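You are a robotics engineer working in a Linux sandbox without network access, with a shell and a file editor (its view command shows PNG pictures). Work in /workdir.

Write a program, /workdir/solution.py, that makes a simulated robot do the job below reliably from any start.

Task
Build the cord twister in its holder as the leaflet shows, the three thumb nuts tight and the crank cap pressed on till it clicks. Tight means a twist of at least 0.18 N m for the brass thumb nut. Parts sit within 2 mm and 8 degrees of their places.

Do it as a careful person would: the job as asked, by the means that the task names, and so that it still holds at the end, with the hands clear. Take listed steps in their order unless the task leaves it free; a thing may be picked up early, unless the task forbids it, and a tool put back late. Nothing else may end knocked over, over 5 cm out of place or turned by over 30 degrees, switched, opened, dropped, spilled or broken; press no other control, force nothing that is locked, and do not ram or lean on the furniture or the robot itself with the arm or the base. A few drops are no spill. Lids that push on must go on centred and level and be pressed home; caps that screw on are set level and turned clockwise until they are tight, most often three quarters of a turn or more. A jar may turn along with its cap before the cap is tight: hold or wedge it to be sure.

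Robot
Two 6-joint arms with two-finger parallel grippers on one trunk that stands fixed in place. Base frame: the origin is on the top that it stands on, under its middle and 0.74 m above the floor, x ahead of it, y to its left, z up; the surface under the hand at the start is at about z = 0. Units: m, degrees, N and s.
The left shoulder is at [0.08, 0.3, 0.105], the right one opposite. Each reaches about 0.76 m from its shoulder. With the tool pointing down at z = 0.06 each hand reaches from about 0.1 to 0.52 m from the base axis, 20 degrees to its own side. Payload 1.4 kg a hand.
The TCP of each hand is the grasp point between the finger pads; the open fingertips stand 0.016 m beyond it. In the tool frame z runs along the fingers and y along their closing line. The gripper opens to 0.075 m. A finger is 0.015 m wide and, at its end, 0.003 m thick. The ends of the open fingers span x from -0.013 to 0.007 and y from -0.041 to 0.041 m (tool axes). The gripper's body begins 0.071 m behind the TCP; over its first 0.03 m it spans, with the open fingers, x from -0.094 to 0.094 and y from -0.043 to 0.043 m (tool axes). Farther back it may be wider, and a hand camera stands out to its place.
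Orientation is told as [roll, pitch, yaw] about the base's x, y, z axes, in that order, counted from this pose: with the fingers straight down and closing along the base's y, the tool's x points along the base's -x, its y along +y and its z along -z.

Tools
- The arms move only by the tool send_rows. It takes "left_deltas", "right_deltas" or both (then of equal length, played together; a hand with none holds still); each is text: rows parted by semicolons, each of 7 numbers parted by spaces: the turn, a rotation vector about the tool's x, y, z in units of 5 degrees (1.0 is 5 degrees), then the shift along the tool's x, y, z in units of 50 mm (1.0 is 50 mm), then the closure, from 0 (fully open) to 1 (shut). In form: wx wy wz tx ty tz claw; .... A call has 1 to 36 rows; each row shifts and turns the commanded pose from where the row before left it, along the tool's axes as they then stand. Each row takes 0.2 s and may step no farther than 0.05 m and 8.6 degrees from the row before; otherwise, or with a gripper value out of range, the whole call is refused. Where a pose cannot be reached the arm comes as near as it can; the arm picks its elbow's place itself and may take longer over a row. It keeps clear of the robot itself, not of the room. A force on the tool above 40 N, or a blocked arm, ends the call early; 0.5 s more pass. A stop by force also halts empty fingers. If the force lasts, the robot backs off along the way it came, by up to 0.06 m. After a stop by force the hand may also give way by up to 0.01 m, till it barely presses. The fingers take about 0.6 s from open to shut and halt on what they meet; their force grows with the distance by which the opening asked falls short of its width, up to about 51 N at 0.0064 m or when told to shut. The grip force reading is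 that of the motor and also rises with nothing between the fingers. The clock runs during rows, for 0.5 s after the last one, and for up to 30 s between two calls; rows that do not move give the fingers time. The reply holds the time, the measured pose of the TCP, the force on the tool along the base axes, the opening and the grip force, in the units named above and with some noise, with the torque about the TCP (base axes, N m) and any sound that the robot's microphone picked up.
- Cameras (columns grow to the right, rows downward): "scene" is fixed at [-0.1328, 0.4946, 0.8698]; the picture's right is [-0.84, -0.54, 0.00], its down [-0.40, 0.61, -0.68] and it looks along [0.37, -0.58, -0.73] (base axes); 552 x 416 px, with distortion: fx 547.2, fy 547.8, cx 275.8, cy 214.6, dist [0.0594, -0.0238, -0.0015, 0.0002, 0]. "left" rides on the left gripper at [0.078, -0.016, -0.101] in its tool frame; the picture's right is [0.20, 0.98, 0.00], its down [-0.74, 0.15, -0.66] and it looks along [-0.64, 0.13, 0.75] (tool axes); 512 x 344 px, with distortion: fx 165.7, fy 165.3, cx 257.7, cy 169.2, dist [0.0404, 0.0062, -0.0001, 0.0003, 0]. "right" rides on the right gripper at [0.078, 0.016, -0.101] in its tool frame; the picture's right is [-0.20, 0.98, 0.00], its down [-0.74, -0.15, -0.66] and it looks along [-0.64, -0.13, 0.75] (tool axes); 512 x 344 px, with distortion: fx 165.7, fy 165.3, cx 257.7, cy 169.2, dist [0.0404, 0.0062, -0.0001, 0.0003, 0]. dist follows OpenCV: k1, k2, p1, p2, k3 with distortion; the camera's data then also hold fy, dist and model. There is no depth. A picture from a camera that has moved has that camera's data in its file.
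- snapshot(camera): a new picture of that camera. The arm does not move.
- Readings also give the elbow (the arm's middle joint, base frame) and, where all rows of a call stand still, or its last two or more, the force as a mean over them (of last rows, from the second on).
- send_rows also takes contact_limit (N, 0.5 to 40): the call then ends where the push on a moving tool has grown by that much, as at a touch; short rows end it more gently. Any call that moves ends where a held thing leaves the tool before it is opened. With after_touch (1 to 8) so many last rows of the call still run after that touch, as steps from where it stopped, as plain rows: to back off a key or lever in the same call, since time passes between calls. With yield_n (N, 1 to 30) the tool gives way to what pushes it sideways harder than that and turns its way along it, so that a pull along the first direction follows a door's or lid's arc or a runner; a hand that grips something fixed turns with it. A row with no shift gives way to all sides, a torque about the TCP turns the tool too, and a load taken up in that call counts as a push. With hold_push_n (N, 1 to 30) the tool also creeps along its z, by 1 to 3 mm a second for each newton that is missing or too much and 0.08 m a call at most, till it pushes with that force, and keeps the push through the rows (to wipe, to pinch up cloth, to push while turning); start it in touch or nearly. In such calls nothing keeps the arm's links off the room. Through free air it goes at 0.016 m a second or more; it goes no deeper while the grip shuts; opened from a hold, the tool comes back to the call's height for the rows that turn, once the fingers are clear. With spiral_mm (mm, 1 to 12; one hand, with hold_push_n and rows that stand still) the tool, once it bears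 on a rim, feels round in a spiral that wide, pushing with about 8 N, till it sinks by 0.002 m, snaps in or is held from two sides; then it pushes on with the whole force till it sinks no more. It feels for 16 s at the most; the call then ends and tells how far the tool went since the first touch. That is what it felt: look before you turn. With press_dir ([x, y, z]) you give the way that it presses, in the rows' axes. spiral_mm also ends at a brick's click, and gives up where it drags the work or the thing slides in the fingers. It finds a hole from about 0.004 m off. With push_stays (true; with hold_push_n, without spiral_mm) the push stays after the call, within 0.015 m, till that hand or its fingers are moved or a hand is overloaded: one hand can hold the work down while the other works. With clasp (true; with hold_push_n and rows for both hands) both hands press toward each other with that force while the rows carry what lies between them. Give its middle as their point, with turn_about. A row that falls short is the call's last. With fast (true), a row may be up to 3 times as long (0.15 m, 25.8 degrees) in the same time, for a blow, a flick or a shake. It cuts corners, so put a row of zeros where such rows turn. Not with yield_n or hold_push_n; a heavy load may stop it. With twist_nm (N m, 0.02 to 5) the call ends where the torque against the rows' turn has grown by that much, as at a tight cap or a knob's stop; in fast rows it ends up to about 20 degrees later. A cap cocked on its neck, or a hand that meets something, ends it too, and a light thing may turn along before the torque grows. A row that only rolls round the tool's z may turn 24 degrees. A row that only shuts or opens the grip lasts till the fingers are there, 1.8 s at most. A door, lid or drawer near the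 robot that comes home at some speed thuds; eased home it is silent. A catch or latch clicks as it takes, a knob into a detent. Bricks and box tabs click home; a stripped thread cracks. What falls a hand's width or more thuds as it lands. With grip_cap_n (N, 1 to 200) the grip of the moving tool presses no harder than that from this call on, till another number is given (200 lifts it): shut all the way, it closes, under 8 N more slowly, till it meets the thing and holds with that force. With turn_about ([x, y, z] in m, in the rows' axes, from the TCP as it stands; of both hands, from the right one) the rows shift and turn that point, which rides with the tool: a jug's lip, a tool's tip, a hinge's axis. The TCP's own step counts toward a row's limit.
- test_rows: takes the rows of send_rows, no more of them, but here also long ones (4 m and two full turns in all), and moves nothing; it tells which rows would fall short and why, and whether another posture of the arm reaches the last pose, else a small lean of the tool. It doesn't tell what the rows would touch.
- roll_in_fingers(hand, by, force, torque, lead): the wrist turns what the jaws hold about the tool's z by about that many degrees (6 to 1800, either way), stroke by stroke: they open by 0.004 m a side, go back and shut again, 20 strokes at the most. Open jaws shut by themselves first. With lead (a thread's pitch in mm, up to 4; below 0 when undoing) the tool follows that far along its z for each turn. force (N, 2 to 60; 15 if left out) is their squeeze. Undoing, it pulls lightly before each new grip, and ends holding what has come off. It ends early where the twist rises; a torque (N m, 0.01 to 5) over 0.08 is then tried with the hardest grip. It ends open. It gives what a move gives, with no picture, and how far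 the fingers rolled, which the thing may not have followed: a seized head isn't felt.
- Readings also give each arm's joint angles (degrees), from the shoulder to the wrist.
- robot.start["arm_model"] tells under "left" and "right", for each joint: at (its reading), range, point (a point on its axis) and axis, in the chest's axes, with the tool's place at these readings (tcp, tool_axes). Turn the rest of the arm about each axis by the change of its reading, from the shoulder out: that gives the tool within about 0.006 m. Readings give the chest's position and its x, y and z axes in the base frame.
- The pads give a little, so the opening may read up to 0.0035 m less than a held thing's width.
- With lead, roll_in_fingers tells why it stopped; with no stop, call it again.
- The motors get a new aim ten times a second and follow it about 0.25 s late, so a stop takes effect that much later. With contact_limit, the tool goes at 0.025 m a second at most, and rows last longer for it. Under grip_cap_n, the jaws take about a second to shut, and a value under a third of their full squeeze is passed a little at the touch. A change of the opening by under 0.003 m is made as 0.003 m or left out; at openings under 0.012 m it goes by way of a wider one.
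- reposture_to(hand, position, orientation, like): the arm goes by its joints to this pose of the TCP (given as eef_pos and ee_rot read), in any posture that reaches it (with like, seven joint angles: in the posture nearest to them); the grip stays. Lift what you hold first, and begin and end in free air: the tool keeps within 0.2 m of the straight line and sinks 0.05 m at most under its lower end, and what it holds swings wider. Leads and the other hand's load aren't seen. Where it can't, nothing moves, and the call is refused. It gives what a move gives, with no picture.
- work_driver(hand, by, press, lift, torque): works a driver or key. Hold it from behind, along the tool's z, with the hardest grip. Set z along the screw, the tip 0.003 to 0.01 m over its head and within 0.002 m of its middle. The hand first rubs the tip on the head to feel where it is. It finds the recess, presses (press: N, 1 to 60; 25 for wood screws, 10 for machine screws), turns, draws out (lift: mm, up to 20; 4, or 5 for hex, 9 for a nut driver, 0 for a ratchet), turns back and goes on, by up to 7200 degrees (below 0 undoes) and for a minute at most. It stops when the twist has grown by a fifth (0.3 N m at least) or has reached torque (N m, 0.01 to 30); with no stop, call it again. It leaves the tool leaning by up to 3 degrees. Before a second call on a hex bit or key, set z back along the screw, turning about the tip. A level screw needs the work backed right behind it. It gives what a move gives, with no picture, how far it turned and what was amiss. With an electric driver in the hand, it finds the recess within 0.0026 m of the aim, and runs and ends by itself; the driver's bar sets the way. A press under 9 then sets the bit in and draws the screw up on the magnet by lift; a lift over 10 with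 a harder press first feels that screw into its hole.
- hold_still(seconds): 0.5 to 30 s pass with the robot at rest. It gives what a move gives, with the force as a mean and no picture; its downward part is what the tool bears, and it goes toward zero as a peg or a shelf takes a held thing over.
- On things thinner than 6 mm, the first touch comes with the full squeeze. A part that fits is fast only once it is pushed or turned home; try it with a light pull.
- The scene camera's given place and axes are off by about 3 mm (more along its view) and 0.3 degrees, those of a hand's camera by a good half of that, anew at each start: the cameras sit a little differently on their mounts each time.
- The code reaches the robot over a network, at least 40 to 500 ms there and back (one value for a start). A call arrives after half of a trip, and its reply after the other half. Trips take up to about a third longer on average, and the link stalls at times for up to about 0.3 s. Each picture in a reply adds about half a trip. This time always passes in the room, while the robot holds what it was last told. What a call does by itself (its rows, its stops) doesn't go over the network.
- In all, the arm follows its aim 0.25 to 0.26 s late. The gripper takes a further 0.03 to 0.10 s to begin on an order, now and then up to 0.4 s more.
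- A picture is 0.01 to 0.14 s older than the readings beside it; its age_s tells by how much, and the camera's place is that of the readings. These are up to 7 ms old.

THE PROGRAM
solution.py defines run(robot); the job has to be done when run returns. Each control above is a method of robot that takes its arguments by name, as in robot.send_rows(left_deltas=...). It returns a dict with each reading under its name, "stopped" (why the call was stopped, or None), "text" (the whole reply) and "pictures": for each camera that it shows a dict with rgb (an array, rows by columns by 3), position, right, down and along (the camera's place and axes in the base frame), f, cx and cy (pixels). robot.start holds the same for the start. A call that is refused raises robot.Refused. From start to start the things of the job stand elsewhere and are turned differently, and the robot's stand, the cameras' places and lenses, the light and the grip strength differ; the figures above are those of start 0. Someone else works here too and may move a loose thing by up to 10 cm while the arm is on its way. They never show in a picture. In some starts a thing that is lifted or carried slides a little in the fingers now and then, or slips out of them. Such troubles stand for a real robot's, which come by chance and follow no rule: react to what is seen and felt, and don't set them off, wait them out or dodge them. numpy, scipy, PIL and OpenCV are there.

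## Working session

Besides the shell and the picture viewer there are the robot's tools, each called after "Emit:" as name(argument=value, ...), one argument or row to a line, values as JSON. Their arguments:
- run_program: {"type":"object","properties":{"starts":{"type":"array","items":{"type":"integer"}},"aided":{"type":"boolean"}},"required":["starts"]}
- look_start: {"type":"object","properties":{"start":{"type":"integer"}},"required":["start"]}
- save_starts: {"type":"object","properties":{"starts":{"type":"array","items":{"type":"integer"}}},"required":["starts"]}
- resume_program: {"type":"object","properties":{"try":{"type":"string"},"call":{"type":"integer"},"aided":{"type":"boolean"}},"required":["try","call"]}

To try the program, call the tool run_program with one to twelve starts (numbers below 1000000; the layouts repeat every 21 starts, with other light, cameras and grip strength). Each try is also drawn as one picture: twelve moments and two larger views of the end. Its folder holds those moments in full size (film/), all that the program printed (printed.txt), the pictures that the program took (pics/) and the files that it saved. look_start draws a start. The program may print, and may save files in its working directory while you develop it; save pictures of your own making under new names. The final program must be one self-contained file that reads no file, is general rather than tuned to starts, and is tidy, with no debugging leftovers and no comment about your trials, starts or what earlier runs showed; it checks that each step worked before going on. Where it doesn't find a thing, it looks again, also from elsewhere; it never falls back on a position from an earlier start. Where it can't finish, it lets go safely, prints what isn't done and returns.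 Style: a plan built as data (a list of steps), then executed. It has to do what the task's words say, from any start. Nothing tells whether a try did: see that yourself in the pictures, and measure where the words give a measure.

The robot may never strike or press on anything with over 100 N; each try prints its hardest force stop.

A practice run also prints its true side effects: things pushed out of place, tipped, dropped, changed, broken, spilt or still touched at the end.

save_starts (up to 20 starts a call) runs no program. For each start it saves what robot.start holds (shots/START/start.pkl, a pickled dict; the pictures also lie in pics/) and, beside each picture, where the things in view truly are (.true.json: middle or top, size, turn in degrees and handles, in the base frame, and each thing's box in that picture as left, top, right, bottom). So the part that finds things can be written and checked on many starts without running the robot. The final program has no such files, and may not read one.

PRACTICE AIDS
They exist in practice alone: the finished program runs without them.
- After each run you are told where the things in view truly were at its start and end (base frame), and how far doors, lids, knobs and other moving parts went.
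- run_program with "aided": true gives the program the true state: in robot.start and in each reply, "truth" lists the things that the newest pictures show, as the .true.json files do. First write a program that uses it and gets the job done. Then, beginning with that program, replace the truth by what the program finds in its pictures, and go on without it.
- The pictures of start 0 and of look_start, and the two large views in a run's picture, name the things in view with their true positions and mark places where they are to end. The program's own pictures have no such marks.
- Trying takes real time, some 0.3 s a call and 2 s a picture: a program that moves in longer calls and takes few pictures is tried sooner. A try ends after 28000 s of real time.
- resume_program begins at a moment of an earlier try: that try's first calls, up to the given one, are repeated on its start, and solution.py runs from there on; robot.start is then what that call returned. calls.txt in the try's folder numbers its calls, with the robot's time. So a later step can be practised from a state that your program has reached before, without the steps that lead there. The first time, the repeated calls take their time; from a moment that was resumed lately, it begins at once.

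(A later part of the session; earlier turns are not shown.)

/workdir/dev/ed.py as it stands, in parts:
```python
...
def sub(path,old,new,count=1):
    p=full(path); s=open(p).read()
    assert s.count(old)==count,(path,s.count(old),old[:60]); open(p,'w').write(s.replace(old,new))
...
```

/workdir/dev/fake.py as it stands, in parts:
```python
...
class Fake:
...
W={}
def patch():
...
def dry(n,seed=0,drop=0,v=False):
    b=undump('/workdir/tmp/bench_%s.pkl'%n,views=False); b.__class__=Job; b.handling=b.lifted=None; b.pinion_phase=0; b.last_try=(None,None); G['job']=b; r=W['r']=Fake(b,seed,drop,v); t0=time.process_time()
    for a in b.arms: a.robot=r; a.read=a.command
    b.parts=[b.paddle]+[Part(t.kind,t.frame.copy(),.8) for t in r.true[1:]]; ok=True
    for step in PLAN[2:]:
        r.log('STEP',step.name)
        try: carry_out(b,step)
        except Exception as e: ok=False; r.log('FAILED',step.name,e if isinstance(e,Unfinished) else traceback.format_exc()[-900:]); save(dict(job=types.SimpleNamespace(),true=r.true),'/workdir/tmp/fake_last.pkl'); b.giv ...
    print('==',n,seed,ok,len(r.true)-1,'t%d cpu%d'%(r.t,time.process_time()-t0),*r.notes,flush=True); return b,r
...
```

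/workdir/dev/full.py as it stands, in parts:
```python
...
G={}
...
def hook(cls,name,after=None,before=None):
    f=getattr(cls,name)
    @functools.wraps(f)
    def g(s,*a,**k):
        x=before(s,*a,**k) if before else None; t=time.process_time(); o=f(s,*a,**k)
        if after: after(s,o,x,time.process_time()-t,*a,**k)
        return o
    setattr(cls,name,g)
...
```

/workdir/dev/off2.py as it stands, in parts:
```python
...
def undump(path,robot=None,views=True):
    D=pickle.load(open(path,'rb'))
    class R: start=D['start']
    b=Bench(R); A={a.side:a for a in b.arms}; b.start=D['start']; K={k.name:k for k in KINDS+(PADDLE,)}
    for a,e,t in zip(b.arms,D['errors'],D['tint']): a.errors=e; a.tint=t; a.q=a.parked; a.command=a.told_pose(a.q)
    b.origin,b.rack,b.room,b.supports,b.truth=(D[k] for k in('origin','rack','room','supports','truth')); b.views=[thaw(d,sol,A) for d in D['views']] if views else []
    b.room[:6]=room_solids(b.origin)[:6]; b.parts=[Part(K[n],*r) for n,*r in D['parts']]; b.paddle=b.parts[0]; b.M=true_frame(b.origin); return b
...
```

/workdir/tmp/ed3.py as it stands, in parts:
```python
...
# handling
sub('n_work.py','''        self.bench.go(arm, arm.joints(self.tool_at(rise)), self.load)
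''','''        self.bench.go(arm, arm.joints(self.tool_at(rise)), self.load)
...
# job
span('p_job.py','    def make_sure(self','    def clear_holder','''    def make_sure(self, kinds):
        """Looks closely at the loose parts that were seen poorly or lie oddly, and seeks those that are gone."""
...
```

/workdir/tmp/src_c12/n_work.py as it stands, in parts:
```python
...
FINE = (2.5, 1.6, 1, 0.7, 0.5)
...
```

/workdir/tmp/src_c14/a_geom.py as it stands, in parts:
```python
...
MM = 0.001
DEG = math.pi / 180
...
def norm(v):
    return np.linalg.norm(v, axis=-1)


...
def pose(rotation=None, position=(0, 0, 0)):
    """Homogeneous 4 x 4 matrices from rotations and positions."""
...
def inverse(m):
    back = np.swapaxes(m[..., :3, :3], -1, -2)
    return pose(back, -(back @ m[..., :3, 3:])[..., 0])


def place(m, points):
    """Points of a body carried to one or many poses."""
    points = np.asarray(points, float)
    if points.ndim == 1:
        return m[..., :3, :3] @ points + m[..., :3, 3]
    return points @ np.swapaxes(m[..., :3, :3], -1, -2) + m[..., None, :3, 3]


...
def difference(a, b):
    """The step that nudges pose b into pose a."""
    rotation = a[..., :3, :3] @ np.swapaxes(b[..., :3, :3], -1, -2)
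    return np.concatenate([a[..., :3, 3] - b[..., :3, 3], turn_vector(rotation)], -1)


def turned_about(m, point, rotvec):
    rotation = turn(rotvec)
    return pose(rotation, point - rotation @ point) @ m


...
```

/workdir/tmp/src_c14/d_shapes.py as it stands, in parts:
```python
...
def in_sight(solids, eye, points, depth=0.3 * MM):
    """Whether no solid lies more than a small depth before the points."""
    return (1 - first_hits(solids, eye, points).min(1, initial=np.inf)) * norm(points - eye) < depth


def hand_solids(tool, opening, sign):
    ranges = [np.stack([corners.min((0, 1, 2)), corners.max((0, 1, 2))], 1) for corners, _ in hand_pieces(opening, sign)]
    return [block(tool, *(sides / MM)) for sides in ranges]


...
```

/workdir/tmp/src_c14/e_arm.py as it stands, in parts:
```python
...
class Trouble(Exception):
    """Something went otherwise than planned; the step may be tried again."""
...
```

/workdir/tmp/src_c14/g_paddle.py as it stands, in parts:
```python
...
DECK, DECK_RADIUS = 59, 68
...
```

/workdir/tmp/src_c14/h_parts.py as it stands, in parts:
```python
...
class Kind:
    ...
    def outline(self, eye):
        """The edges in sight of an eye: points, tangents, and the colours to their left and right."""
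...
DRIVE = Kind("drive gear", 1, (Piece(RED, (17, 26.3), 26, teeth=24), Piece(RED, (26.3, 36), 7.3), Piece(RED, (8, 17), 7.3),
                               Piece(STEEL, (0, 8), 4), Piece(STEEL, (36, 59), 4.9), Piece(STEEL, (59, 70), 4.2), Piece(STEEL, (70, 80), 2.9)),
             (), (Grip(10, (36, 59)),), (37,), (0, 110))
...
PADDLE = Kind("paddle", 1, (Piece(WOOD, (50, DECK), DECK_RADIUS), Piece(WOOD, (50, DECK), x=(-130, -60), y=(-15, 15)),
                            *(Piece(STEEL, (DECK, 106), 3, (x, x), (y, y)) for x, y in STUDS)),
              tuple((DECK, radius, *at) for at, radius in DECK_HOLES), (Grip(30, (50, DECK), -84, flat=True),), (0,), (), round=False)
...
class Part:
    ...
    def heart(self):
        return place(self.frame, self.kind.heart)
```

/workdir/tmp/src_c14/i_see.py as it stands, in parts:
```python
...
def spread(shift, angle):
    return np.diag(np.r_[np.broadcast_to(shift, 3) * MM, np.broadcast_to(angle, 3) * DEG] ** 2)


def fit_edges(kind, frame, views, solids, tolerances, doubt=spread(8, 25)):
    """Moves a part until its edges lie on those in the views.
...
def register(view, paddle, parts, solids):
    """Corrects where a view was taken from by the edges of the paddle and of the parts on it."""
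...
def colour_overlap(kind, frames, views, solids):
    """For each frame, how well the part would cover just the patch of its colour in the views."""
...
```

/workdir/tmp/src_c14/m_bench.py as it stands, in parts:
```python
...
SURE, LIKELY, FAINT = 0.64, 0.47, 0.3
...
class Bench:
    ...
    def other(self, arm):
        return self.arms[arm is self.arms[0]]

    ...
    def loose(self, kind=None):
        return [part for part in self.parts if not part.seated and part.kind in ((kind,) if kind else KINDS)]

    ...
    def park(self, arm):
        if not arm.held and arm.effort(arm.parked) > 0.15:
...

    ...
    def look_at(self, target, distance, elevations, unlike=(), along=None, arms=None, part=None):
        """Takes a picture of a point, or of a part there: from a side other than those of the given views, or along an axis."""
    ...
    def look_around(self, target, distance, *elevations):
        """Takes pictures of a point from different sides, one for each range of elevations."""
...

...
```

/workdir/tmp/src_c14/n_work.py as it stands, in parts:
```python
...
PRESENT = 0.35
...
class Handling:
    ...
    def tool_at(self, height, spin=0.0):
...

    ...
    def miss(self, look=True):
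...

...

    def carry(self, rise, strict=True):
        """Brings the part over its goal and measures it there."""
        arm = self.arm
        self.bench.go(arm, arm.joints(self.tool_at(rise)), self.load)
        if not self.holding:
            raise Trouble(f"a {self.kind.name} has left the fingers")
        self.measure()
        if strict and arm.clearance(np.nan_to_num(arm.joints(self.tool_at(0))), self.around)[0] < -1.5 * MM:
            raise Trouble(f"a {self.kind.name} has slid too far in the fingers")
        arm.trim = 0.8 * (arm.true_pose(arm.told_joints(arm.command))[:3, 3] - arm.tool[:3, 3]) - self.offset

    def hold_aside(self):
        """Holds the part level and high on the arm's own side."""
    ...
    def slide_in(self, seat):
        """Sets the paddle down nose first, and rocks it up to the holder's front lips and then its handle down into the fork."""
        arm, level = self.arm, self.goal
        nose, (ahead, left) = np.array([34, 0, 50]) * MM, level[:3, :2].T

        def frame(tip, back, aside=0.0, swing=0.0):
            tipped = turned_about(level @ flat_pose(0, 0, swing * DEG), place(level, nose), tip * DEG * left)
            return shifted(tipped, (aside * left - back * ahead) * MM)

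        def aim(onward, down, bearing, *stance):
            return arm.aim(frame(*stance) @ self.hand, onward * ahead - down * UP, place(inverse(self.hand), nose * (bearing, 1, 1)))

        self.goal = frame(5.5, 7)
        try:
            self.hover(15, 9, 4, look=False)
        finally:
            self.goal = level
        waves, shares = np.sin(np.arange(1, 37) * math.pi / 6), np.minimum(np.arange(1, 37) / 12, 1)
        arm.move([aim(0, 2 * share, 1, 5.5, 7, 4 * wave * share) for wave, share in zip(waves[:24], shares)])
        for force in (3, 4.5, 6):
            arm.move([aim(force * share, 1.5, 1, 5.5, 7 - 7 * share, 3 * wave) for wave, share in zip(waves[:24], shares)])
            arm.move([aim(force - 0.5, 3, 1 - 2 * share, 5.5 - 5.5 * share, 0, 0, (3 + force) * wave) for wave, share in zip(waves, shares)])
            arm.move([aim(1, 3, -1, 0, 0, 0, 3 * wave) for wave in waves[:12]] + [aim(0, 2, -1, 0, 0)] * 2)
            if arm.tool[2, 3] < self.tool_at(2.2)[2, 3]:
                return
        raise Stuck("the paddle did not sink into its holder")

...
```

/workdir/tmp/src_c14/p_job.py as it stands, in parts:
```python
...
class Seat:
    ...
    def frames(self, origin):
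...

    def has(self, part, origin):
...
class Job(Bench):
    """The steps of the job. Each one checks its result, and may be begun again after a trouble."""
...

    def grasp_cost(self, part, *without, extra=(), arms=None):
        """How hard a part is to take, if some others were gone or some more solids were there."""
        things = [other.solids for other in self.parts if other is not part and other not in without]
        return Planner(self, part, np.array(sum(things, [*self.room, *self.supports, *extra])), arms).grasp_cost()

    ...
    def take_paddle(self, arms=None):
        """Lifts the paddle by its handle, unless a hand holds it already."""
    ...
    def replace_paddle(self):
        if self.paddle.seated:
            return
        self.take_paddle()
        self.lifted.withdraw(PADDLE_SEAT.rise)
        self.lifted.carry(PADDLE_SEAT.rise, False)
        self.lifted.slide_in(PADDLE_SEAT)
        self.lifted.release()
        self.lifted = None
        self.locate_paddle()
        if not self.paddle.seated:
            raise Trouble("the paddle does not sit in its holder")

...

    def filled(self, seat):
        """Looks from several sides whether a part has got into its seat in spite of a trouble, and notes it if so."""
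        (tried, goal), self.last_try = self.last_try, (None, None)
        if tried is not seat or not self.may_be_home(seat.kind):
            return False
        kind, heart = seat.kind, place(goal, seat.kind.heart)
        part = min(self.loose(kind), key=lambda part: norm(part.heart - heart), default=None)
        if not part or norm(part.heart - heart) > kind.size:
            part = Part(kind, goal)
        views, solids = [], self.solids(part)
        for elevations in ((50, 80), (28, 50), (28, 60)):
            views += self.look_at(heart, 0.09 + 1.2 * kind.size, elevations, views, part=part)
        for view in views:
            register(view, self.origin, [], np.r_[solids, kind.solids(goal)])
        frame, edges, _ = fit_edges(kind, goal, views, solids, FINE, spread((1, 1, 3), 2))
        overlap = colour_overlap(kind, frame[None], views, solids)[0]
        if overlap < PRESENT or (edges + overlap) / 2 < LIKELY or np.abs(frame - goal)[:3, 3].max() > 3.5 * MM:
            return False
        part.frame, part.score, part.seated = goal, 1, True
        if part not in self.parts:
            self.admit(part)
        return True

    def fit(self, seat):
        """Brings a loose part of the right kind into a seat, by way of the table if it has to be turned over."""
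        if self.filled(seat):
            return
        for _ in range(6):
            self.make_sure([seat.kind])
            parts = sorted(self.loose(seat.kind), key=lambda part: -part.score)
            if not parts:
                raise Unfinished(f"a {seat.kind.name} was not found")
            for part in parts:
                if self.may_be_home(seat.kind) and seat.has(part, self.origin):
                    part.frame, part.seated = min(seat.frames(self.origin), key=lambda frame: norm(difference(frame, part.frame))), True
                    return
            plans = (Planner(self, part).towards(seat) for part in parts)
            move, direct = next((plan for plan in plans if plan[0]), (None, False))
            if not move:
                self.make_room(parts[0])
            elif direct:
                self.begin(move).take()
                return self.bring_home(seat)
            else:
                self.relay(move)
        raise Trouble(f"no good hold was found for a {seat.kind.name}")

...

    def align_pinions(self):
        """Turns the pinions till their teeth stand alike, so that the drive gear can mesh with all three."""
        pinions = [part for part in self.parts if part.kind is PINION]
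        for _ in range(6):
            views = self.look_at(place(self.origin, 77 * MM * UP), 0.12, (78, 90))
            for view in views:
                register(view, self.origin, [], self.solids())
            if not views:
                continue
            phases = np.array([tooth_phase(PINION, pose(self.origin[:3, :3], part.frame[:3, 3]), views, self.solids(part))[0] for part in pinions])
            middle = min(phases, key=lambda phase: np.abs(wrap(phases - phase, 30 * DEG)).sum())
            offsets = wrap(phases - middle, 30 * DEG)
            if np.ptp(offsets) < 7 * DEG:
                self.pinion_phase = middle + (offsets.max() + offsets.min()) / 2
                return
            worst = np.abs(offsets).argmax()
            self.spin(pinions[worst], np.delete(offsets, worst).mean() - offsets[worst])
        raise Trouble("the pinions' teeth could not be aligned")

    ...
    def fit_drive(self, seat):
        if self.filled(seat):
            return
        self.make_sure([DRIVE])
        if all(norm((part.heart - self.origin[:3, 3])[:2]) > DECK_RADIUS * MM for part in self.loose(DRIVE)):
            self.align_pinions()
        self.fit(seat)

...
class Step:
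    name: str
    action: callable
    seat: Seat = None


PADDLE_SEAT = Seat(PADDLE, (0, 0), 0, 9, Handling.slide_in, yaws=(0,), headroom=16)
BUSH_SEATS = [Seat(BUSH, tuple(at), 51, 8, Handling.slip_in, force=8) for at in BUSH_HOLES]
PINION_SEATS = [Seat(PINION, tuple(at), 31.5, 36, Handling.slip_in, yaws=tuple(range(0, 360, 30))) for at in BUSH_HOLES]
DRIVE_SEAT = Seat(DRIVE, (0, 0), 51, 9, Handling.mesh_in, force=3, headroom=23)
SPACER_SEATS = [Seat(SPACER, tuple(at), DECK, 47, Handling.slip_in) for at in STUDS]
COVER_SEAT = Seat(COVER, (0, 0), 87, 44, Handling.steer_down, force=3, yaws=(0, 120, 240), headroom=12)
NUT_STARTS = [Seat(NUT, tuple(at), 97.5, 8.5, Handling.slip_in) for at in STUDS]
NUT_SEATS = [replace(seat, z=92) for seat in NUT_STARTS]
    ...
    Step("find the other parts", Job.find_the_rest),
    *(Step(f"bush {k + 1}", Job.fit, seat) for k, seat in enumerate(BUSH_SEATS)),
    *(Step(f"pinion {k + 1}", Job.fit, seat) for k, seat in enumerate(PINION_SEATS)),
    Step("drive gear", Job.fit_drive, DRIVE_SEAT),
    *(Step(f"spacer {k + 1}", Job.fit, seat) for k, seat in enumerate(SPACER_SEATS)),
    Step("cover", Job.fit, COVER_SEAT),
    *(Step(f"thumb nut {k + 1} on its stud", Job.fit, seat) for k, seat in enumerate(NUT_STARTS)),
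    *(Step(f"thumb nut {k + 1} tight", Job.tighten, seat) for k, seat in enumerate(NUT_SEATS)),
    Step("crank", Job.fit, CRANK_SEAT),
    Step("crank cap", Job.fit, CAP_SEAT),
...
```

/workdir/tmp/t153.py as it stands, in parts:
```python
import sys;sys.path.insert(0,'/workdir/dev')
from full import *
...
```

View /workdir/tmp/a.png

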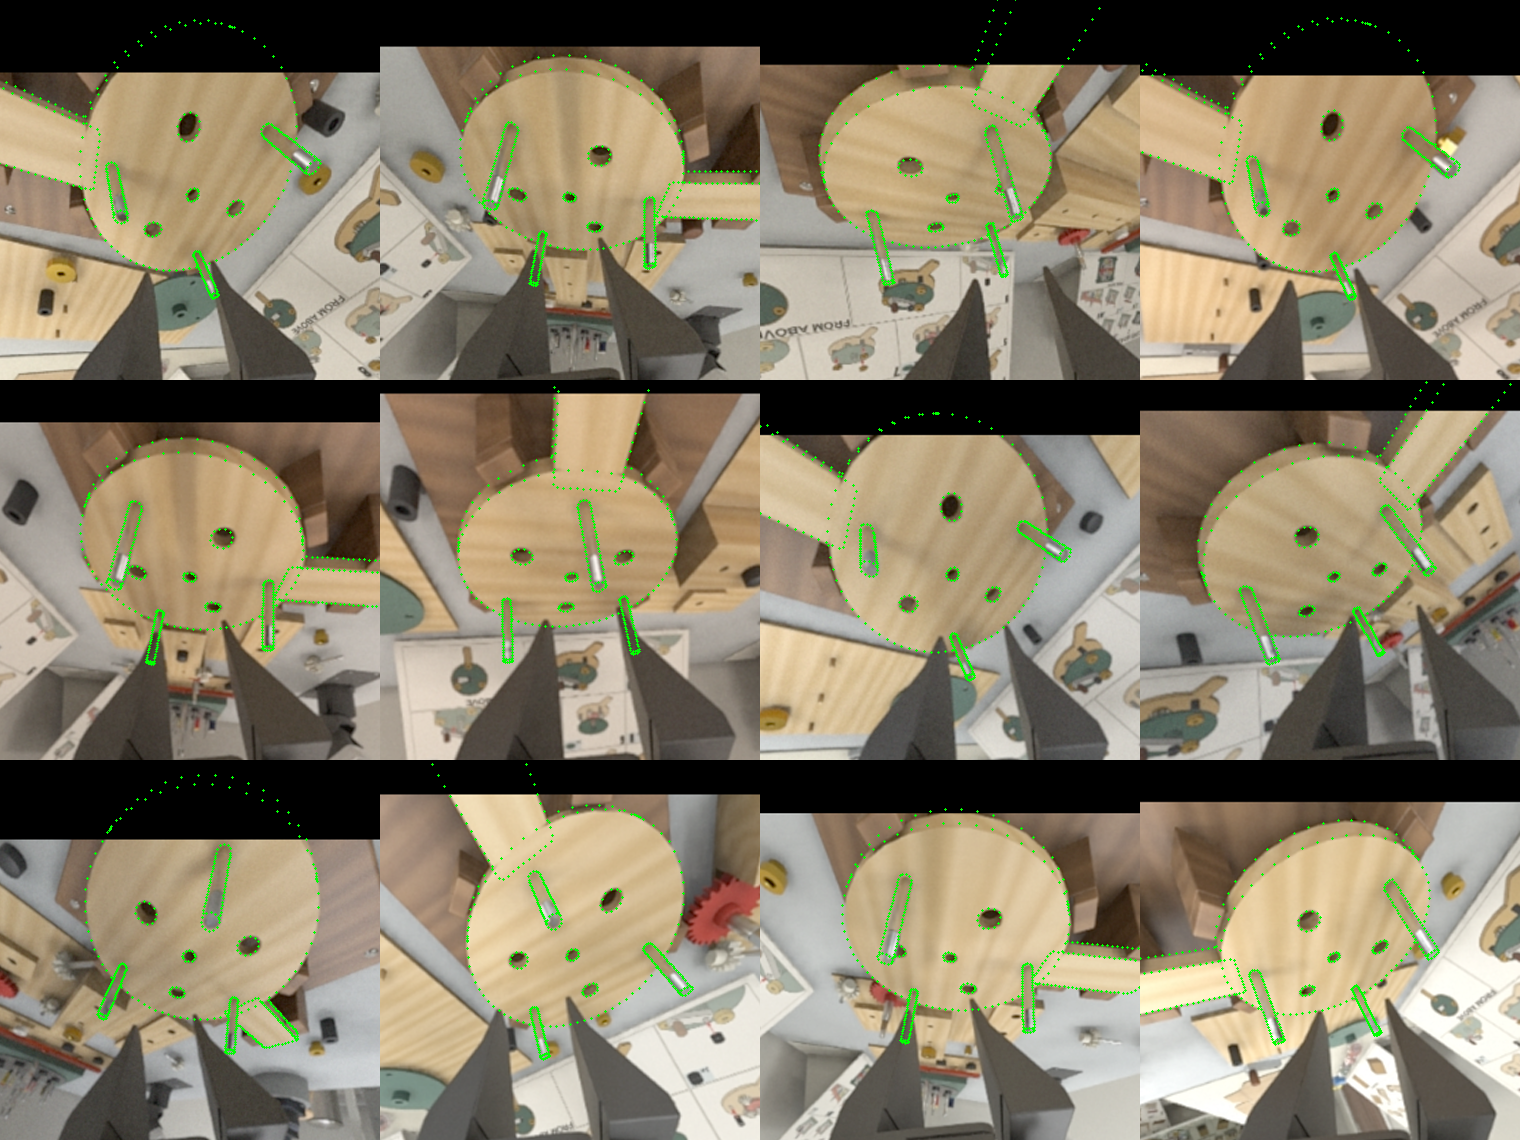

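```bash
cd /workdir; cat dev/ed.py; cat > tmp/e1.py <<'E'
import sys;sys.path.insert(0,'/workdir/dev')
from ed import sub
sub('n_work.py','''    def carry(self, rise, strict=True):''','''    def measure_from_aside(self):
        """Finds with the other hand's camera how the paddle has drooped in the fingers, which hide it from their own."""
        arm, bench, tool = self.arm, self.bench, self.arm.tool
        self.part.frame = frame = self.frame
        views = bench.look_around(place(frame, np.array([15, 0, DECK]) * MM), 0.16, (25, 50), (15, 40), (20, 60))
        bench.park(bench.other(arm))
        for view in views:
            view.arm_solids = np.array(hand_solids(tool, arm.opening, arm.sign))
        if len(views) > 1:
            guesses = [turned_about(frame, tool[:3, 3], droop * DEG * frame[:3, 1]) for droop in (-5, 0, 5, 10, 15, 20)]
            fits = [fit_edges(PADDLE, guess, views, self.around, (6, 6, 4) + FINE, spread(8, 6)) for guess in guesses]
            self.hand = inverse(max(fits, key=lambda fit: fit[1])[0]) @ tool

    def carry(self, rise, strict=True):''')
sub('n_work.py','''            if arm.tool[2, 3] < self.tool_at(2.2)[2, 3]:
                return
''','''            if norm(self.miss(False)[:2]) > 10:
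                break
            if arm.tool[2, 3] < self.tool_at(2.2)[2, 3]:
                return
''')
sub('p_job.py','''        self.lifted.slide_in(PADDLE_SEAT)''','''        self.lifted.measure_from_aside()
        self.lifted.slide_in(PADDLE_SEAT)''')
sub('p_job.py','''    def filled(self, seat):
        """Looks from several sides whether a part has got into its seat in spite of a trouble, and notes it if so."""
''','''    def seen_at(self, part, goal):
        """Looks from several sides whether a part is at a place on the paddle."""
        kind, views, solids = part.kind, [], self.solids(part)
        for elevations in ((50, 80), (28, 50), (28, 60)):
            views += self.look_at(place(goal, kind.heart), 0.09 + 1.2 * kind.size, elevations, views, part=part)
        for view in views:
            register(view, self.origin, [], np.r_[solids, kind.solids(goal)])
        frame, edges, _ = fit_edges(kind, goal, views, solids, FINE, spread((1, 1, 3), 2))
        overlap = colour_overlap(kind, frame[None], views, solids)[0]
        return overlap > PRESENT and (edges + overlap) / 2 > LIKELY and np.abs(frame - goal)[:3, 3].max() < 3.5 * MM

    def filled(self, seat):
        """Whether a part has got into its seat in spite of a trouble; notes it if so."""
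''')
sub('p_job.py','''        views, solids = [], self.solids(part)
        for elevations in ((50, 80), (28, 50), (28, 60)):
            views += self.look_at(heart, 0.09 + 1.2 * kind.size, elevations, views, part=part)
        for view in views:
            register(view, self.origin, [], np.r_[solids, kind.solids(goal)])
        frame, edges, _ = fit_edges(kind, goal, views, solids, FINE, spread((1, 1, 3), 2))
        overlap = colour_overlap(kind, frame[None], views, solids)[0]
        if overlap < PRESENT or (edges + overlap) / 2 < LIKELY or np.abs(frame - goal)[:3, 3].max() > 3.5 * MM:
            return False
''','''        if not self.seen_at(part, goal):
            return False
''')
sub('p_job.py','''                    part.frame, part.seated = min(seat.frames(self.origin), key=lambda frame: norm(difference(frame, part.frame))), True
                    return
''','''                    part.frame = min(seat.frames(self.origin), key=lambda frame: norm(difference(frame, part.frame)))
                    part.score, part.seated = 1, True
                    return
''')
sub('p_job.py','''    def align_pinions(self):''','''    def recheck(self, seat):
        """Makes sure that a fitted part is in its seat before more is built on it, and fits it anew if it is not."""
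        part = next((part for part in self.parts if part.seated and seat.has(part, self.origin)), None)
        if not part:
            self.fit(seat)
        elif not any(self.seen_at(part, part.frame) for _ in range(2)):
            part.score, part.seated, part.inspected, part.confirmed = LIKELY, False, False, False
            raise Trouble(f"a {part.kind.name} is not in its seat")

    def align_pinions(self):''')
sub('p_job.py','''    *(Step(f"bush {k + 1}", Job.fit, seat) for k, seat in enumerate(BUSH_SEATS)),
    *(Step(f"pinion {k + 1}", Job.fit, seat) for k, seat in enumerate(PINION_SEATS)),
    Step("drive gear", Job.fit_drive, DRIVE_SEAT),
    *(Step(f"spacer {k + 1}", Job.fit, seat) for k, seat in enumerate(SPACER_SEATS)),
    Step("cover", Job.fit, COVER_SEAT),
    *(Step(f"thumb nut {k + 1} on its stud", Job.fit, seat) for k, seat in enumerate(NUT_STARTS)),
    *(Step(f"thumb nut {k + 1} tight", Job.tighten, seat) for k, seat in enumerate(NUT_SEATS)),
''','''    *thrice(("bush {}", Job.fit, BUSH_SEATS)),
    *thrice(("check bush {}", Job.recheck, BUSH_SEATS), ("pinion {}", Job.fit, PINION_SEATS)),
    Step("drive gear", Job.fit_drive, DRIVE_SEAT),
    *thrice(("spacer {}", Job.fit, SPACER_SEATS), ("check spacer {}", Job.recheck, SPACER_SEATS)),
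    Step("cover", Job.fit, COVER_SEAT),
    *thrice(("thumb nut {} on its stud", Job.fit, NUT_STARTS)),
    *thrice(("check thumb nut {}", Job.recheck, NUT_STARTS), ("thumb nut {} tight", Job.tighten, NUT_SEATS)),
''')
sub('p_job.py','''    seat: Seat = None

''','''    seat: Seat = None


def thrice(*steps):
    """The steps, each given as name, action and three seats, for one seat after the other."""
    return [Step(name.format(k + 1), action, seats[k]) for k in range(3) for name, action, seats in steps]

''')
E
python3 tmp/e1.py; cat src/k_plan.py
```

```text
def full(f): return f if '/' in f else '/workdir/src/'+f.removesuffix('.py')+'.py'
def sub(path,old,new,count=1):
    p=full(path); s=open(p).read()
    assert s.count(old)==count,(path,s.count(old),old[:60]); open(p,'w').write(s.replace(old,new))
def span(f,a,b,new):
    p=full(f); s=open(p).read(); i=s.index(a); j=s.index(b,i) if b else len(s); open(p,'w').write(s[:i]+new+s[j:])


# ---------------------------------------------------------------- choosing a grasp

APPROACH = 35 * MM
LET_GO = 6 * MM
SPARE_OPENINGS = np.array([14, 8, 5]) * MM
RELAY_RISE = 15 * MM
NUT_OPENING = 36 * MM


@dataclass
class Move:
    """How one arm takes a part and where it brings it. The ways are offsets from the tool's poses."""

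    arm: Arm
    part: Part
    grip: Grip
    hand: np.ndarray
    cost: float
    start: np.ndarray
    opening: float
    way_in: np.ndarray
    way_up: np.ndarray
    goal: np.ndarray
    way_out: np.ndarray


def spins(count):
    return pose(axis_turn(2, np.arange(count) * 2 * math.pi / count))


@functools.lru_cache(maxsize=None)
def pinches(kind):
    """Ways to pinch a kind of part: the tool in its frame, the grips, and costs. Round parts are pinched along their y."""
    found = []
    for grip in kind.grips:
        leans = np.arange(-180, 180, 7.5) if kind.round else np.arange(-90, 91, 15) if grip.dislike > 3 else np.arange(-45, 46, 7.5)
        heights = np.linspace(*grip.z, 3 + int(np.ptp(grip.z) / 16))
        lean, height, depth = (column.ravel() for column in np.meshgrid(np.radians(leans), heights, (5, 9, 12, 14)))
        rotations = axis_turn(1, lean) @ TOOL_DOWN
        hands = pose(rotations, (height[:, None] * UP - rotations[..., 2] * depth[:, None]) * MM)
        x, _, z = np.moveaxis(place(inverse(hands), np.linspace(*grip.z, 40)[:, None] * UP * MM), -1, 0) / MM
        contact = ((z < 15) & (z > -8) & (x < 5.5) & (x > -5 - (16 - z) / 3)).mean(1) * np.ptp(grip.z)
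        costs = grip.dislike + 0.3 * ramp(contact, 14, 7) + 3 * ramp(contact, 6, 3) ** 2
        if grip.lean is not None:
            costs += np.abs(lean / DEG - grip.lean) / 8
        for spin in spins(1 if kind.round else 2 if grip.flat else 18):
            spun = shifted(spin @ hands, grip.x * MM * EX)
            good = (contact > 3) & (hand_cloud(round(grip.width + 3), 1).clearance(spun, kind.solids(WORLD)) > 0.9 * MM)
            found.append((spun[good], np.full(good.sum(), grip), costs[good]))
    return joined(found)


def like_frames(kind, frame, count=24):
    """All frames in which a part would look as it does in this one."""
    if not kind.round:
        return frame[None]
    axis = frame[:3, 2]
    level = unit(np.cross(UP, axis) + 1e-6 * unit(np.cross(axis, frame[:3, 0])))
    frames = pose(np.stack([np.cross(level, axis), level, axis], 1), frame[:3, 3]) @ spins(count)
    return np.concatenate([frames, frames @ pose(TOOL_DOWN, kind.height * UP)]) if kind.either_way_up else frames


def tightness(room):
    """The cost of passing something closely."""
    return np.where(room > 0.6 * MM, 4 * ramp(room, 3.5 * MM, 0.6 * MM) ** 2 + 0.5 * ramp(room, 8 * MM, 0), np.inf)


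def awkwardness(arm, tools):
    """The cost of tool poses for an arm: leaning, stretching, nearing the joints' limits, and a flat line of sight."""
    q = arm.joints(tools)
    slack = arm.slack(q)
    cost = (1.5 * ramp(slack, 9 * DEG, 2 * DEG) ** 2 + ramp(q[..., 2], 65 * DEG, 25 * DEG) + 0.2 * ramp(np.abs(q[..., 4]), 0, 60 * DEG)
            + 0.6 * (1 + tools[..., 2, 2]) + 2 * ramp(tools[..., 2, :3] @ arm.told_mount[:3, 3], 85 * MM, 10 * MM))
    return np.where(slack > 2 * DEG, cost, np.inf)


def clearest_way(arm, tool, ways, solids, opening, load=None):
    """Of straight ways from a tool pose, the one of least cost, and that cost."""
    shares = np.array([0.15, 0.3, 0.5, 0.75, 1])[:, None]
    q = arm.joints(shifted(tool, np.array(ways)[:, None] * shares))
    room = arm.clearance(np.nan_to_num(q), solids, opening).reshape(len(ways), -1)
    costs = tightness(room.min(1)) + 2 * ramp(room[:, -1], 12 * MM, 0) + np.where(arm.slack(q).min(1) > DEG, 0, np.inf)
    if load:
        room = load.clearance(shifted(tool, np.array([0 * UP, *ways])[:, None] * shares), solids).reshape(-1, len(shares))
        costs += 3 * ramp(room[1:].min(1), min(room[0, 0], 0), min(room[0, 0], 0) - 3 * MM) + ramp(room[1:, -1], 8 * MM, 0)
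    return ways[costs.argmin()], costs.min()


class Holds:
    """The costs for an arm of each pinch at each of some frames: to take a part there or, given a rise, to bring it there.

    The costs start as lower bounds. Only the promising ones are checked, first for room, then for ways in and out.
    """

    def __init__(self, arm, kind, frames, solids, rise=None, sweep=0, choices=None):
        self.arm, self.kind, self.frames, self.solids, self.rise = arm, kind, frames, solids, rise
        self.hands, self.grips, costs = choices or pinches(kind)
        tilts = frames[:, 2] @ self.hands
        corners = np.concatenate([corners.reshape(-1, 3) for corners, _ in hand_pieces(0.02, arm.sign)])
        self.over_table = tightness((tilts[..., :3] @ corners.T).min(-1) + tilts[..., 3])
        pinch, frame = np.nonzero((tilts[..., 2] < -0.3) & (self.over_table < np.inf))
        tools = frames[frame] @ self.hands[pinch]
        own = awkwardness(arm, tools)
        own = own / 2 + costs[pinch] if rise is None else np.maximum(own, awkwardness(arm, shifted(tools, rise * UP)))
        if sweep:
            turns = pose(axis_turn(2, np.outer((1, -1), np.linspace(0, sweep, 5))))[:, :, None]
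            own = np.maximum(own, awkwardness(arm, shifted(frames[frame] @ turns @ self.hands[pinch], rise * UP / 2)).max(1).min(0))
        self.costs = np.full(tilts.shape[:2], np.inf)
        self.costs[pinch, frame] = own + self.over_table[pinch, frame]
        self.openings, self.ways = np.zeros(self.costs.shape), {}

    def shun(self, failures):
        """Makes tool poses near those of failed grasps dearer."""
        for failed in failures:
            near = inverse(failed) @ self.frames @ self.hands[:, None]
            self.costs += 2.5 * (norm(near[..., :3, 3]) < 25 * MM) * (np.trace(near[..., :3, :3], axis1=-2, axis2=-1) > 2.8)

    def check_room(self, pinch, frame):
        q = self.arm.joints(self.frames[frame] @ self.hands[pinch])
        openings = self.grips[pinch[0]].width * MM + (SPARE_OPENINGS if self.rise is None else np.array([LET_GO]))
        costs = np.array([tightness(self.arm.clearance(q, self.solids, opening)) + extra for opening, extra in zip(openings, (0, 0.6, 2))])
        self.costs[pinch, frame] += costs.min(0) - self.over_table[pinch, frame]
        self.openings[pinch, frame] = openings[costs.argmin(0)]

    def check_ways(self, pinch, frame):
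        arm, tool, width = self.arm, self.frames[frame] @ self.hands[pinch], self.grips[pinch].width * MM
        backs = [APPROACH * unit(share * UP - (1 - share) * tool[:3, 2]) for share in (0, 0.5, 1)]
        with_part = np.concatenate([self.solids, self.kind.solids(self.frames[frame])])
        empty, first = clearest_way(arm, tool, backs + [0.6 * way for way in backs], with_part, self.openings[pinch, frame])
        if self.rise is None:
            load, lifts = Cloud(place(inverse(self.hands[pinch]), self.kind.points)), [0.7 * way for way in backs[::-1]]
            sunk = self.kind.points[signed_distance(self.solids, place(self.frames[frame], self.kind.points)).min(1) < -2.5 * MM]
            if len(sunk) and self.frames[frame][2, 2] > 0.9:
                lifts = [(sunk[:, 2].max() + 20 * MM) * UP]
            laden, second = clearest_way(arm, tool, lifts, self.solids, width, load)
        else:
            laden, second = clearest_way(arm, tool, [self.rise * UP], self.solids, width)
            second = max(second, tightness(arm.clearance(arm.joints(tool), self.solids, width)[0]))
        self.ways[pinch, frame] = empty, laden
        self.costs[pinch, frame] += (first + second) / 2 - 0.5

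    def best(self, other):
        """The best pinch and frame together with the holds at the move's other end; None if that took more checking."""
        total = self.costs + other.costs.min(1, keepdims=True)
        best = np.unravel_index(total.argmin(), total.shape)
        if best in self.ways or total[best] == np.inf:
            return best
        if self.openings[best]:
            self.check_ways(*best)
        else:
            total[(self.openings > 0) | (self.grips != self.grips[best[0]])[:, None]] = np.inf
            self.check_room(*np.unravel_index(np.argsort(total, None, "stable")[:min(64, np.isfinite(total).sum())], total.shape))
        return None


def least_cost(take, bring):
    return (take.costs.min(1) + bring.costs.min(1)).min()


def best_move(part, takes, brings, limit=np.inf):
    """The cheapest move, given each arm's holds at both ends; None if there is none under the limit."""
    for _ in range(300):
        take, bring = min(zip(takes, brings), key=lambda ends: least_cost(*ends))
        if least_cost(take, bring) >= limit:
            return None
        first = take.best(bring)
        last = first and bring.best(take)
        if last and first[0] == last[0]:
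            return Move(take.arm, part, take.grips[first[0]], take.hands[first[0]], least_cost(take, bring), take.frames[first[1]],
                        take.openings[first], *take.ways[first], bring.frames[last[1]], bring.ways[last][0])
    return None


class Planner:
    """Finds moves for one part among the things on the bench."""

    def __init__(self, bench, part, solids=None, arms=None):
        self.bench, self.part, self.kind, self.arms = bench, part, part.kind, arms or bench.free_arms
        self.solids = bench.solids(part) if solids is None else solids
        self.takes = self.holds(like_frames(part.kind, part.frame))
        for holds in self.takes:
            holds.shun(bench.failed_grasps)

    def holds(self, frames, rise=None, sweep=0):
        return [Holds(arm, self.kind, frames, self.solids, rise, sweep) for arm in self.arms]

    def pick_up(self):
        return best_move(self.part, self.takes, self.takes)

    def grasp_cost(self):
        move = self.pick_up()
        return move.cost / 2 if move else 20

    def pushes(self, arm, way, length, count=2000):
        """The best way to push the part with the flat of the closed fingers: its cost, the tool's four poses, and the part's shift."""
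        part, random, draw = self.part, self.bench.random, self.bench.random.uniform
        offsets, with_part = place(part.frame, self.kind.points) - part.heart, np.r_[self.solids, part.solids]
        askew, lengths = random.choice((6, 6, 90), count) * draw(-DEG, DEG, count), np.minimum(length, draw(20, 90, (count, 1)) * MM)
        rotations = tool_rotation(math.atan2(way[1], way[0]) + random.choice((90, -90), count) * DEG + askew, draw(-0.9, 0.9, count), draw(-0.8, 0.8, count))
        tips = pose(rotations, part.heart + max(offsets[:, 2].min() + 6 * MM, -4 * MM) * UP - 16 * MM * rotations[..., 2])
        start = shifted(tips, ((offsets @ way).min() - draw(4, 14, (count, 1)) * MM) * way)
        end = shifted(tips, (lengths - (self.kind.lead.span + 3) * MM) * way)
        tools = np.stack([shifted(start, APPROACH * UP), start, end, shifted(end, APPROACH * UP - 3 * MM * way)], 1)
        costs = awkwardness(arm, tools).max(1) + 8 * ramp(np.abs(askew), 5 * DEG, 40 * DEG) - 60 * lengths[:, 0]
        some = np.flatnonzero(costs < np.inf)
        costs[some] += tightness(arm.clearance(arm.joints(start[some]), with_part, 0)) / 2
        some = np.argsort(costs)[:min(40, np.isfinite(costs).sum())]
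        q = arm.joints(tools[some])
        paths = (np.linspace(q[:, 0], q[:, 1], 3), with_part), (np.concatenate([np.linspace(q[:, 1], q[:, 2], 4), q[None, :, 3]]), self.solids)
        costs = costs[some] + sum(tightness(arm.clearance(path, things, 0).reshape(path.shape[:2]).min(0)) for path, things in paths) / 2
        return min(zip(costs, tools[some], lengths[some] * way), key=lambda push: push[0], default=(np.inf, None, None))

    def shove(self):
        """A push that gives the part more room: the arm, the tool's four poses, and the part's shift."""
        part, cloud, best = self.part, Cloud(self.kind.points), (np.inf, None)
        for way in heading(self.bench.random.uniform(0, 1) + np.arange(24) * 15 * DEG):
            room = cloud.clearance(shifted(part.frame, (np.arange(0, 51, 5)[:, None] * way + 3 * UP) * MM), self.solids)
            length = 5 * MM * (np.cumprod(room > min(room[0], MM) - 1.5 * MM).sum() - 1)
            for arm in self.arms if length > 12 * MM else []:
                cost, tools, shift = self.pushes(arm, way, length)
                if cost < best[0] + 1:
                    moved = Part(self.kind, shifted(part.frame, shift))
                    open_air = signed_distance(np.r_[self.solids, arm.barred], moved.heart + 40 * MM * UP).min()
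                    cost += Planner(self.bench, moved, self.solids).grasp_cost() + 3 * ramp(open_air, 40 * MM, 0)
                    best = min(best, (cost, (arm, tools, shift)), key=lambda choice: choice[0])
        return best[1]

    def towards(self, seat, at_once=True):
        """The next move that takes the part towards a seat, and whether it ends there.

        Where no single grasp serves well, the part is first put down elsewhere, turned so that the next grasp does.
        """
        part, takes = self.part, self.takes
        seats = self.holds(seat.frames(self.bench.origin), seat.rise * MM, seat.sweep * DEG)
        best = best_move(part, takes, seats) if at_once else None
        direct, limit = True, best.cost - 2.5 if best else np.inf
        if limit < 1.5:
            return best, direct
        stops = [[self.holds(like_frames(self.kind, frame, 8 if abs(frame[2, 2]) > 0.9 else 2), rise) for rise in (RELAY_RISE, None)]
                 for frame in self.bench.resting_places(part)]

        def onward(stop):
            unturned = abs(stop[1][0].frames[0, 2, 2] - part.frame[2, 2]) < 0.15
            ease = min(np.sort(holds.costs.min(1))[:60].clip(0, 5).mean() for holds in stop[1])
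            return min(min(map(least_cost, stop[1], seats)), 9 + 2 * ease + 8 * unturned * part.relays)

        for _ in range(min(25, len(stops))):
            bounds = [min(map(least_cost, takes, stop[0])) + onward(stop) for stop in stops]
            if min(bounds) >= limit - 0.3:
                break
            stop = stops.pop(np.argmin(bounds))
            move = best_move(part, takes, stop[0], limit - onward(stop))
            if move:
                best_move(part, stop[1], seats, limit - move.cost)
                if move.cost + onward(stop) < limit:
                    best, direct, limit = move, False, move.cost + onward(stop)
        return best, direct


def widest_stroke(arm, part, solids):
    """How an arm can best turn a nut on its stud: the move that begins a stroke, and the stroke's angle."""
    best, frames = (None, 0), part.frame @ spins(72)
    for lean in (-13, -6, -20, 0):
        rotation = axis_turn(1, lean * DEG) @ TOOL_DOWN
        hand = pose(rotation, (13 * UP - 8 * rotation[:, 2]) * MM)
        q = arm.joints(shifted(frames @ hand, np.array([0, 20])[:, None, None] * MM * UP))
        free = (arm.slack(q).min(0) > 5 * DEG) & (arm.clearance(np.nan_to_num(q[0]), solids, NUT_OPENING) > MM)
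        runs, count = ndimage.label(np.tile(free, 2))
        for run in (np.flatnonzero(runs == k + 1) for k in range(count)):
            angle = (len(run) - 1) // 6 * 30 * DEG
            if angle > best[1]:
                start = frames[run[len(run) // 2 + round(angle / DEG / 10)] % 72]
                best = Move(arm, part, NUT.grips[0], hand, 0, start, NUT_OPENING, 20 * MM * UP, None, start, 20 * MM * UP), angle
    return best
```

```bash
cd /workdir; cat > tmp/e2.py <<'E'
import sys;sys.path.insert(0,'/workdir/dev')
from ed import sub
sub('p_job.py','''    *thrice(("spacer {}", Job.fit, SPACER_SEATS), ("check spacer {}", Job.recheck, SPACER_SEATS)),
''','''    *thrice(("spacer {}", Job.fit, SPACER_SEATS)),
    *thrice(("check spacer {}", Job.recheck, SPACER_SEATS)),
''')
sub('p_job.py','''            parts = sorted(self.loose(seat.kind), key=lambda part: -part.score)
''','''            parts = sorted(self.loose(seat.kind), key=lambda part: (part.score < LIKELY or not self.on_paddle(part), -part.score))
''')
sub('p_job.py','''    def grasp_cost(self, part, *without''','''    def on_paddle(self, part):
        return norm((part.heart - self.origin[:3, 3])[:2]) < DECK_RADIUS * MM and part.heart[2] > 50 * MM

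    def grasp_cost(self, part, *without''')
sub('p_job.py','''        if all(norm((part.heart - self.origin[:3, 3])[:2]) > DECK_RADIUS * MM for part in self.loose(DRIVE)):''','''        if not any(self.on_paddle(part) for part in self.loose(DRIVE)):''')
sub('n_work.py','np.array([15, 0, DECK])','np.array([32, 0, DECK])')
E
python3 tmp/e2.py; cat > tmp/t154.py <<'E'
import sys;sys.path.insert(0,'/workdir/dev')
from fake import *
import fake
patch()
def la(s,V,x,t,*a):
    if s.lifted and G.get('m'):
        h=s.lifted; H=np.array(hand_solids(h.arm.tool,h.arm.opening,h.arm.sign)); out=[]
        for v in V:
            local,_,_=PADDLE.outline(place(inverse(h.frame),v.eye)); P=place(h.frame,local); c=(P-v.eye)@v.pose[:3,:3]
            inside=(abs(c[:,0]/c[:,2])<1.4)&(c[:,1]/c[:,2]>-.95)&(c[:,1]/c[:,2]<0.0)
            out.append('%s %d%%'%(place(inverse(h.frame),v.eye)/MM-(0,0,59),100*(inside&in_sight(np.r_[H,h.around],v.eye,P,1.5*MM)).mean()))
        print(h.arm.side,*out,'%.0fs'%t)
hook(Bench,'look_around',la)
hook(Handling,'measure_from_aside',lambda s,o,x,t:G.__setitem__('m',0),lambda s:G.__setitem__('m',1))
for n in sys.argv[1].split(','):
    b=undump('/workdir/tmp/bench_%s.pkl'%n,views=False); b.__class__=Job; b.handling=b.lifted=None; b.pinion_phase=0; b.last_try=(None,None); G['job']=b; r=W['r']=Fake(b,0,0,False)
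    for a in b.arms: a.robot=r; a.read=a.command
    b.parts=[b.paddle]+[Part(t.kind,t.frame.copy(),.8) for t in r.true[1:]]
    for arm in b.arms:
        try: b.take_paddle([arm]); b.lifted.hold_aside(); t=r.t; b.replace_paddle(); print(n,'ok',b.paddle.seated,'%d'%(r.t-t))
        except Trouble as e: print(n,arm.side,e); break
E
python3 tmp/t154.py 42,43,44,45,25 & python3 tmp/t154.py 47,27,49,39,41 > tmp/o2; wait; cat tmp/o2
```

```text
right [ 35.4 138.7  99.7] 49% [154.6 165.6  73.6] 85% [-92.6 165.5  81. ] 51% 2s
42 ok True 71
left [ -35.9 -121.7   85.6] 46% [  68.  -154.8   56.5] 84% [  73.2 -105.2  147.2] 82% 1s
42 ok True 69
right [ 33.7 138.7  99.7] 50% [182.7 103.1 144.1] 79% [-94.6 163.9  81. ] 50% 1s
43 ok True 64
left [   7.3 -121.   111.5] 49% [ 153.1 -136.7  121. ] 78% [ -59.  -195.5   82.8] 59% 1s
43 ok True 66
right [ 33.7 138.7  99.7] 50% [182.7 103.1 144.1] 79% [-94.6 163.9  81. ] 50% 1s
44 ok True 65
left [   7.3 -121.   111.4] 49% [ 153.1 -136.7  120.9] 78% [ -59.  -195.5   82.8] 59% 1s
44 ok True 66
right [-12.4 165.7  96.3] 49% [156.6 162.9  74.8] 75% [-96.  162.8  81. ] 50% 2s
45 ok True 72
right [-24.4 157.6  78.7] 53% [155.4 160.3  70.6] 85% [ 16.  136.  165.4] 62% 1s
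45 ok True 71
right [-12.5 165.7  96.3] 49% [151.  168.2  73.6] 85% [ 90.5  91.7 146.7] 61% 1s
25 ok True 70
left [ -33.3 -123.1   85.6] 46% [ 126.4 -127.   118.4] 76% [ -29.7 -106.3  183.6] 69% 1s
25 ok True 65
right [-11.  166.1  96.3] 48% [169.7 138.3 122. ] 81% [ 68.2  92.5 145.9] 53% 1s
47 ok True 62
left [   7.4 -121.   111.4] 49% [ 153.1 -136.7  120.9] 78% [ -58.9 -195.5   82.8] 59% 1s
47 ok True 66
right [ 30.3 138.7  99.7] 49% [ 30.7 163.2  49.3] 44% [ 89.   92.6 146.8] 60% 1s
27 ok True 62
left [ -32.8 -159.4   90.3] 51% [ 156.4 -133.7  120.9] 79% [ 31.2 -99.8 143.8] 53% 1s
27 ok True 64
right [ 30.5 138.7  99.7] 49% [180.2 106.6 144.1] 78% [-98.4 160.9  81. ] 50% 1s
49 ok True 64
left [ -32.9 -159.3   90.3] 51% [ 156.2 -133.9  120.9] 79% [ 31.  -99.8 143.8] 53% 1s
49 ok True 64
right [ 31.  138.7  99.7] 49% [ 24.7 159.9  43.9] 41% [ 89.5  92.3 146.7] 60% 1s
39 ok True 64
left [ -33.5 -159.1   90.3] 49% [ 155.8 -134.3  120.9] 76% [ 30.7 -99.8 143.8] 53% 1s
39 ok True 65
right [ 26.6 138.6  99.7] 48% [ 26.4 163.1  49.3] 39% [ 86.6  94.1 146.8] 60% 1s
41 ok True 61
left [ -28.1 -125.7   85.6] 46% [  77.7 -152.2   56.5] 88% [ 125.5 -112.5  136.8] 82% 1s
41 ok True 67
```

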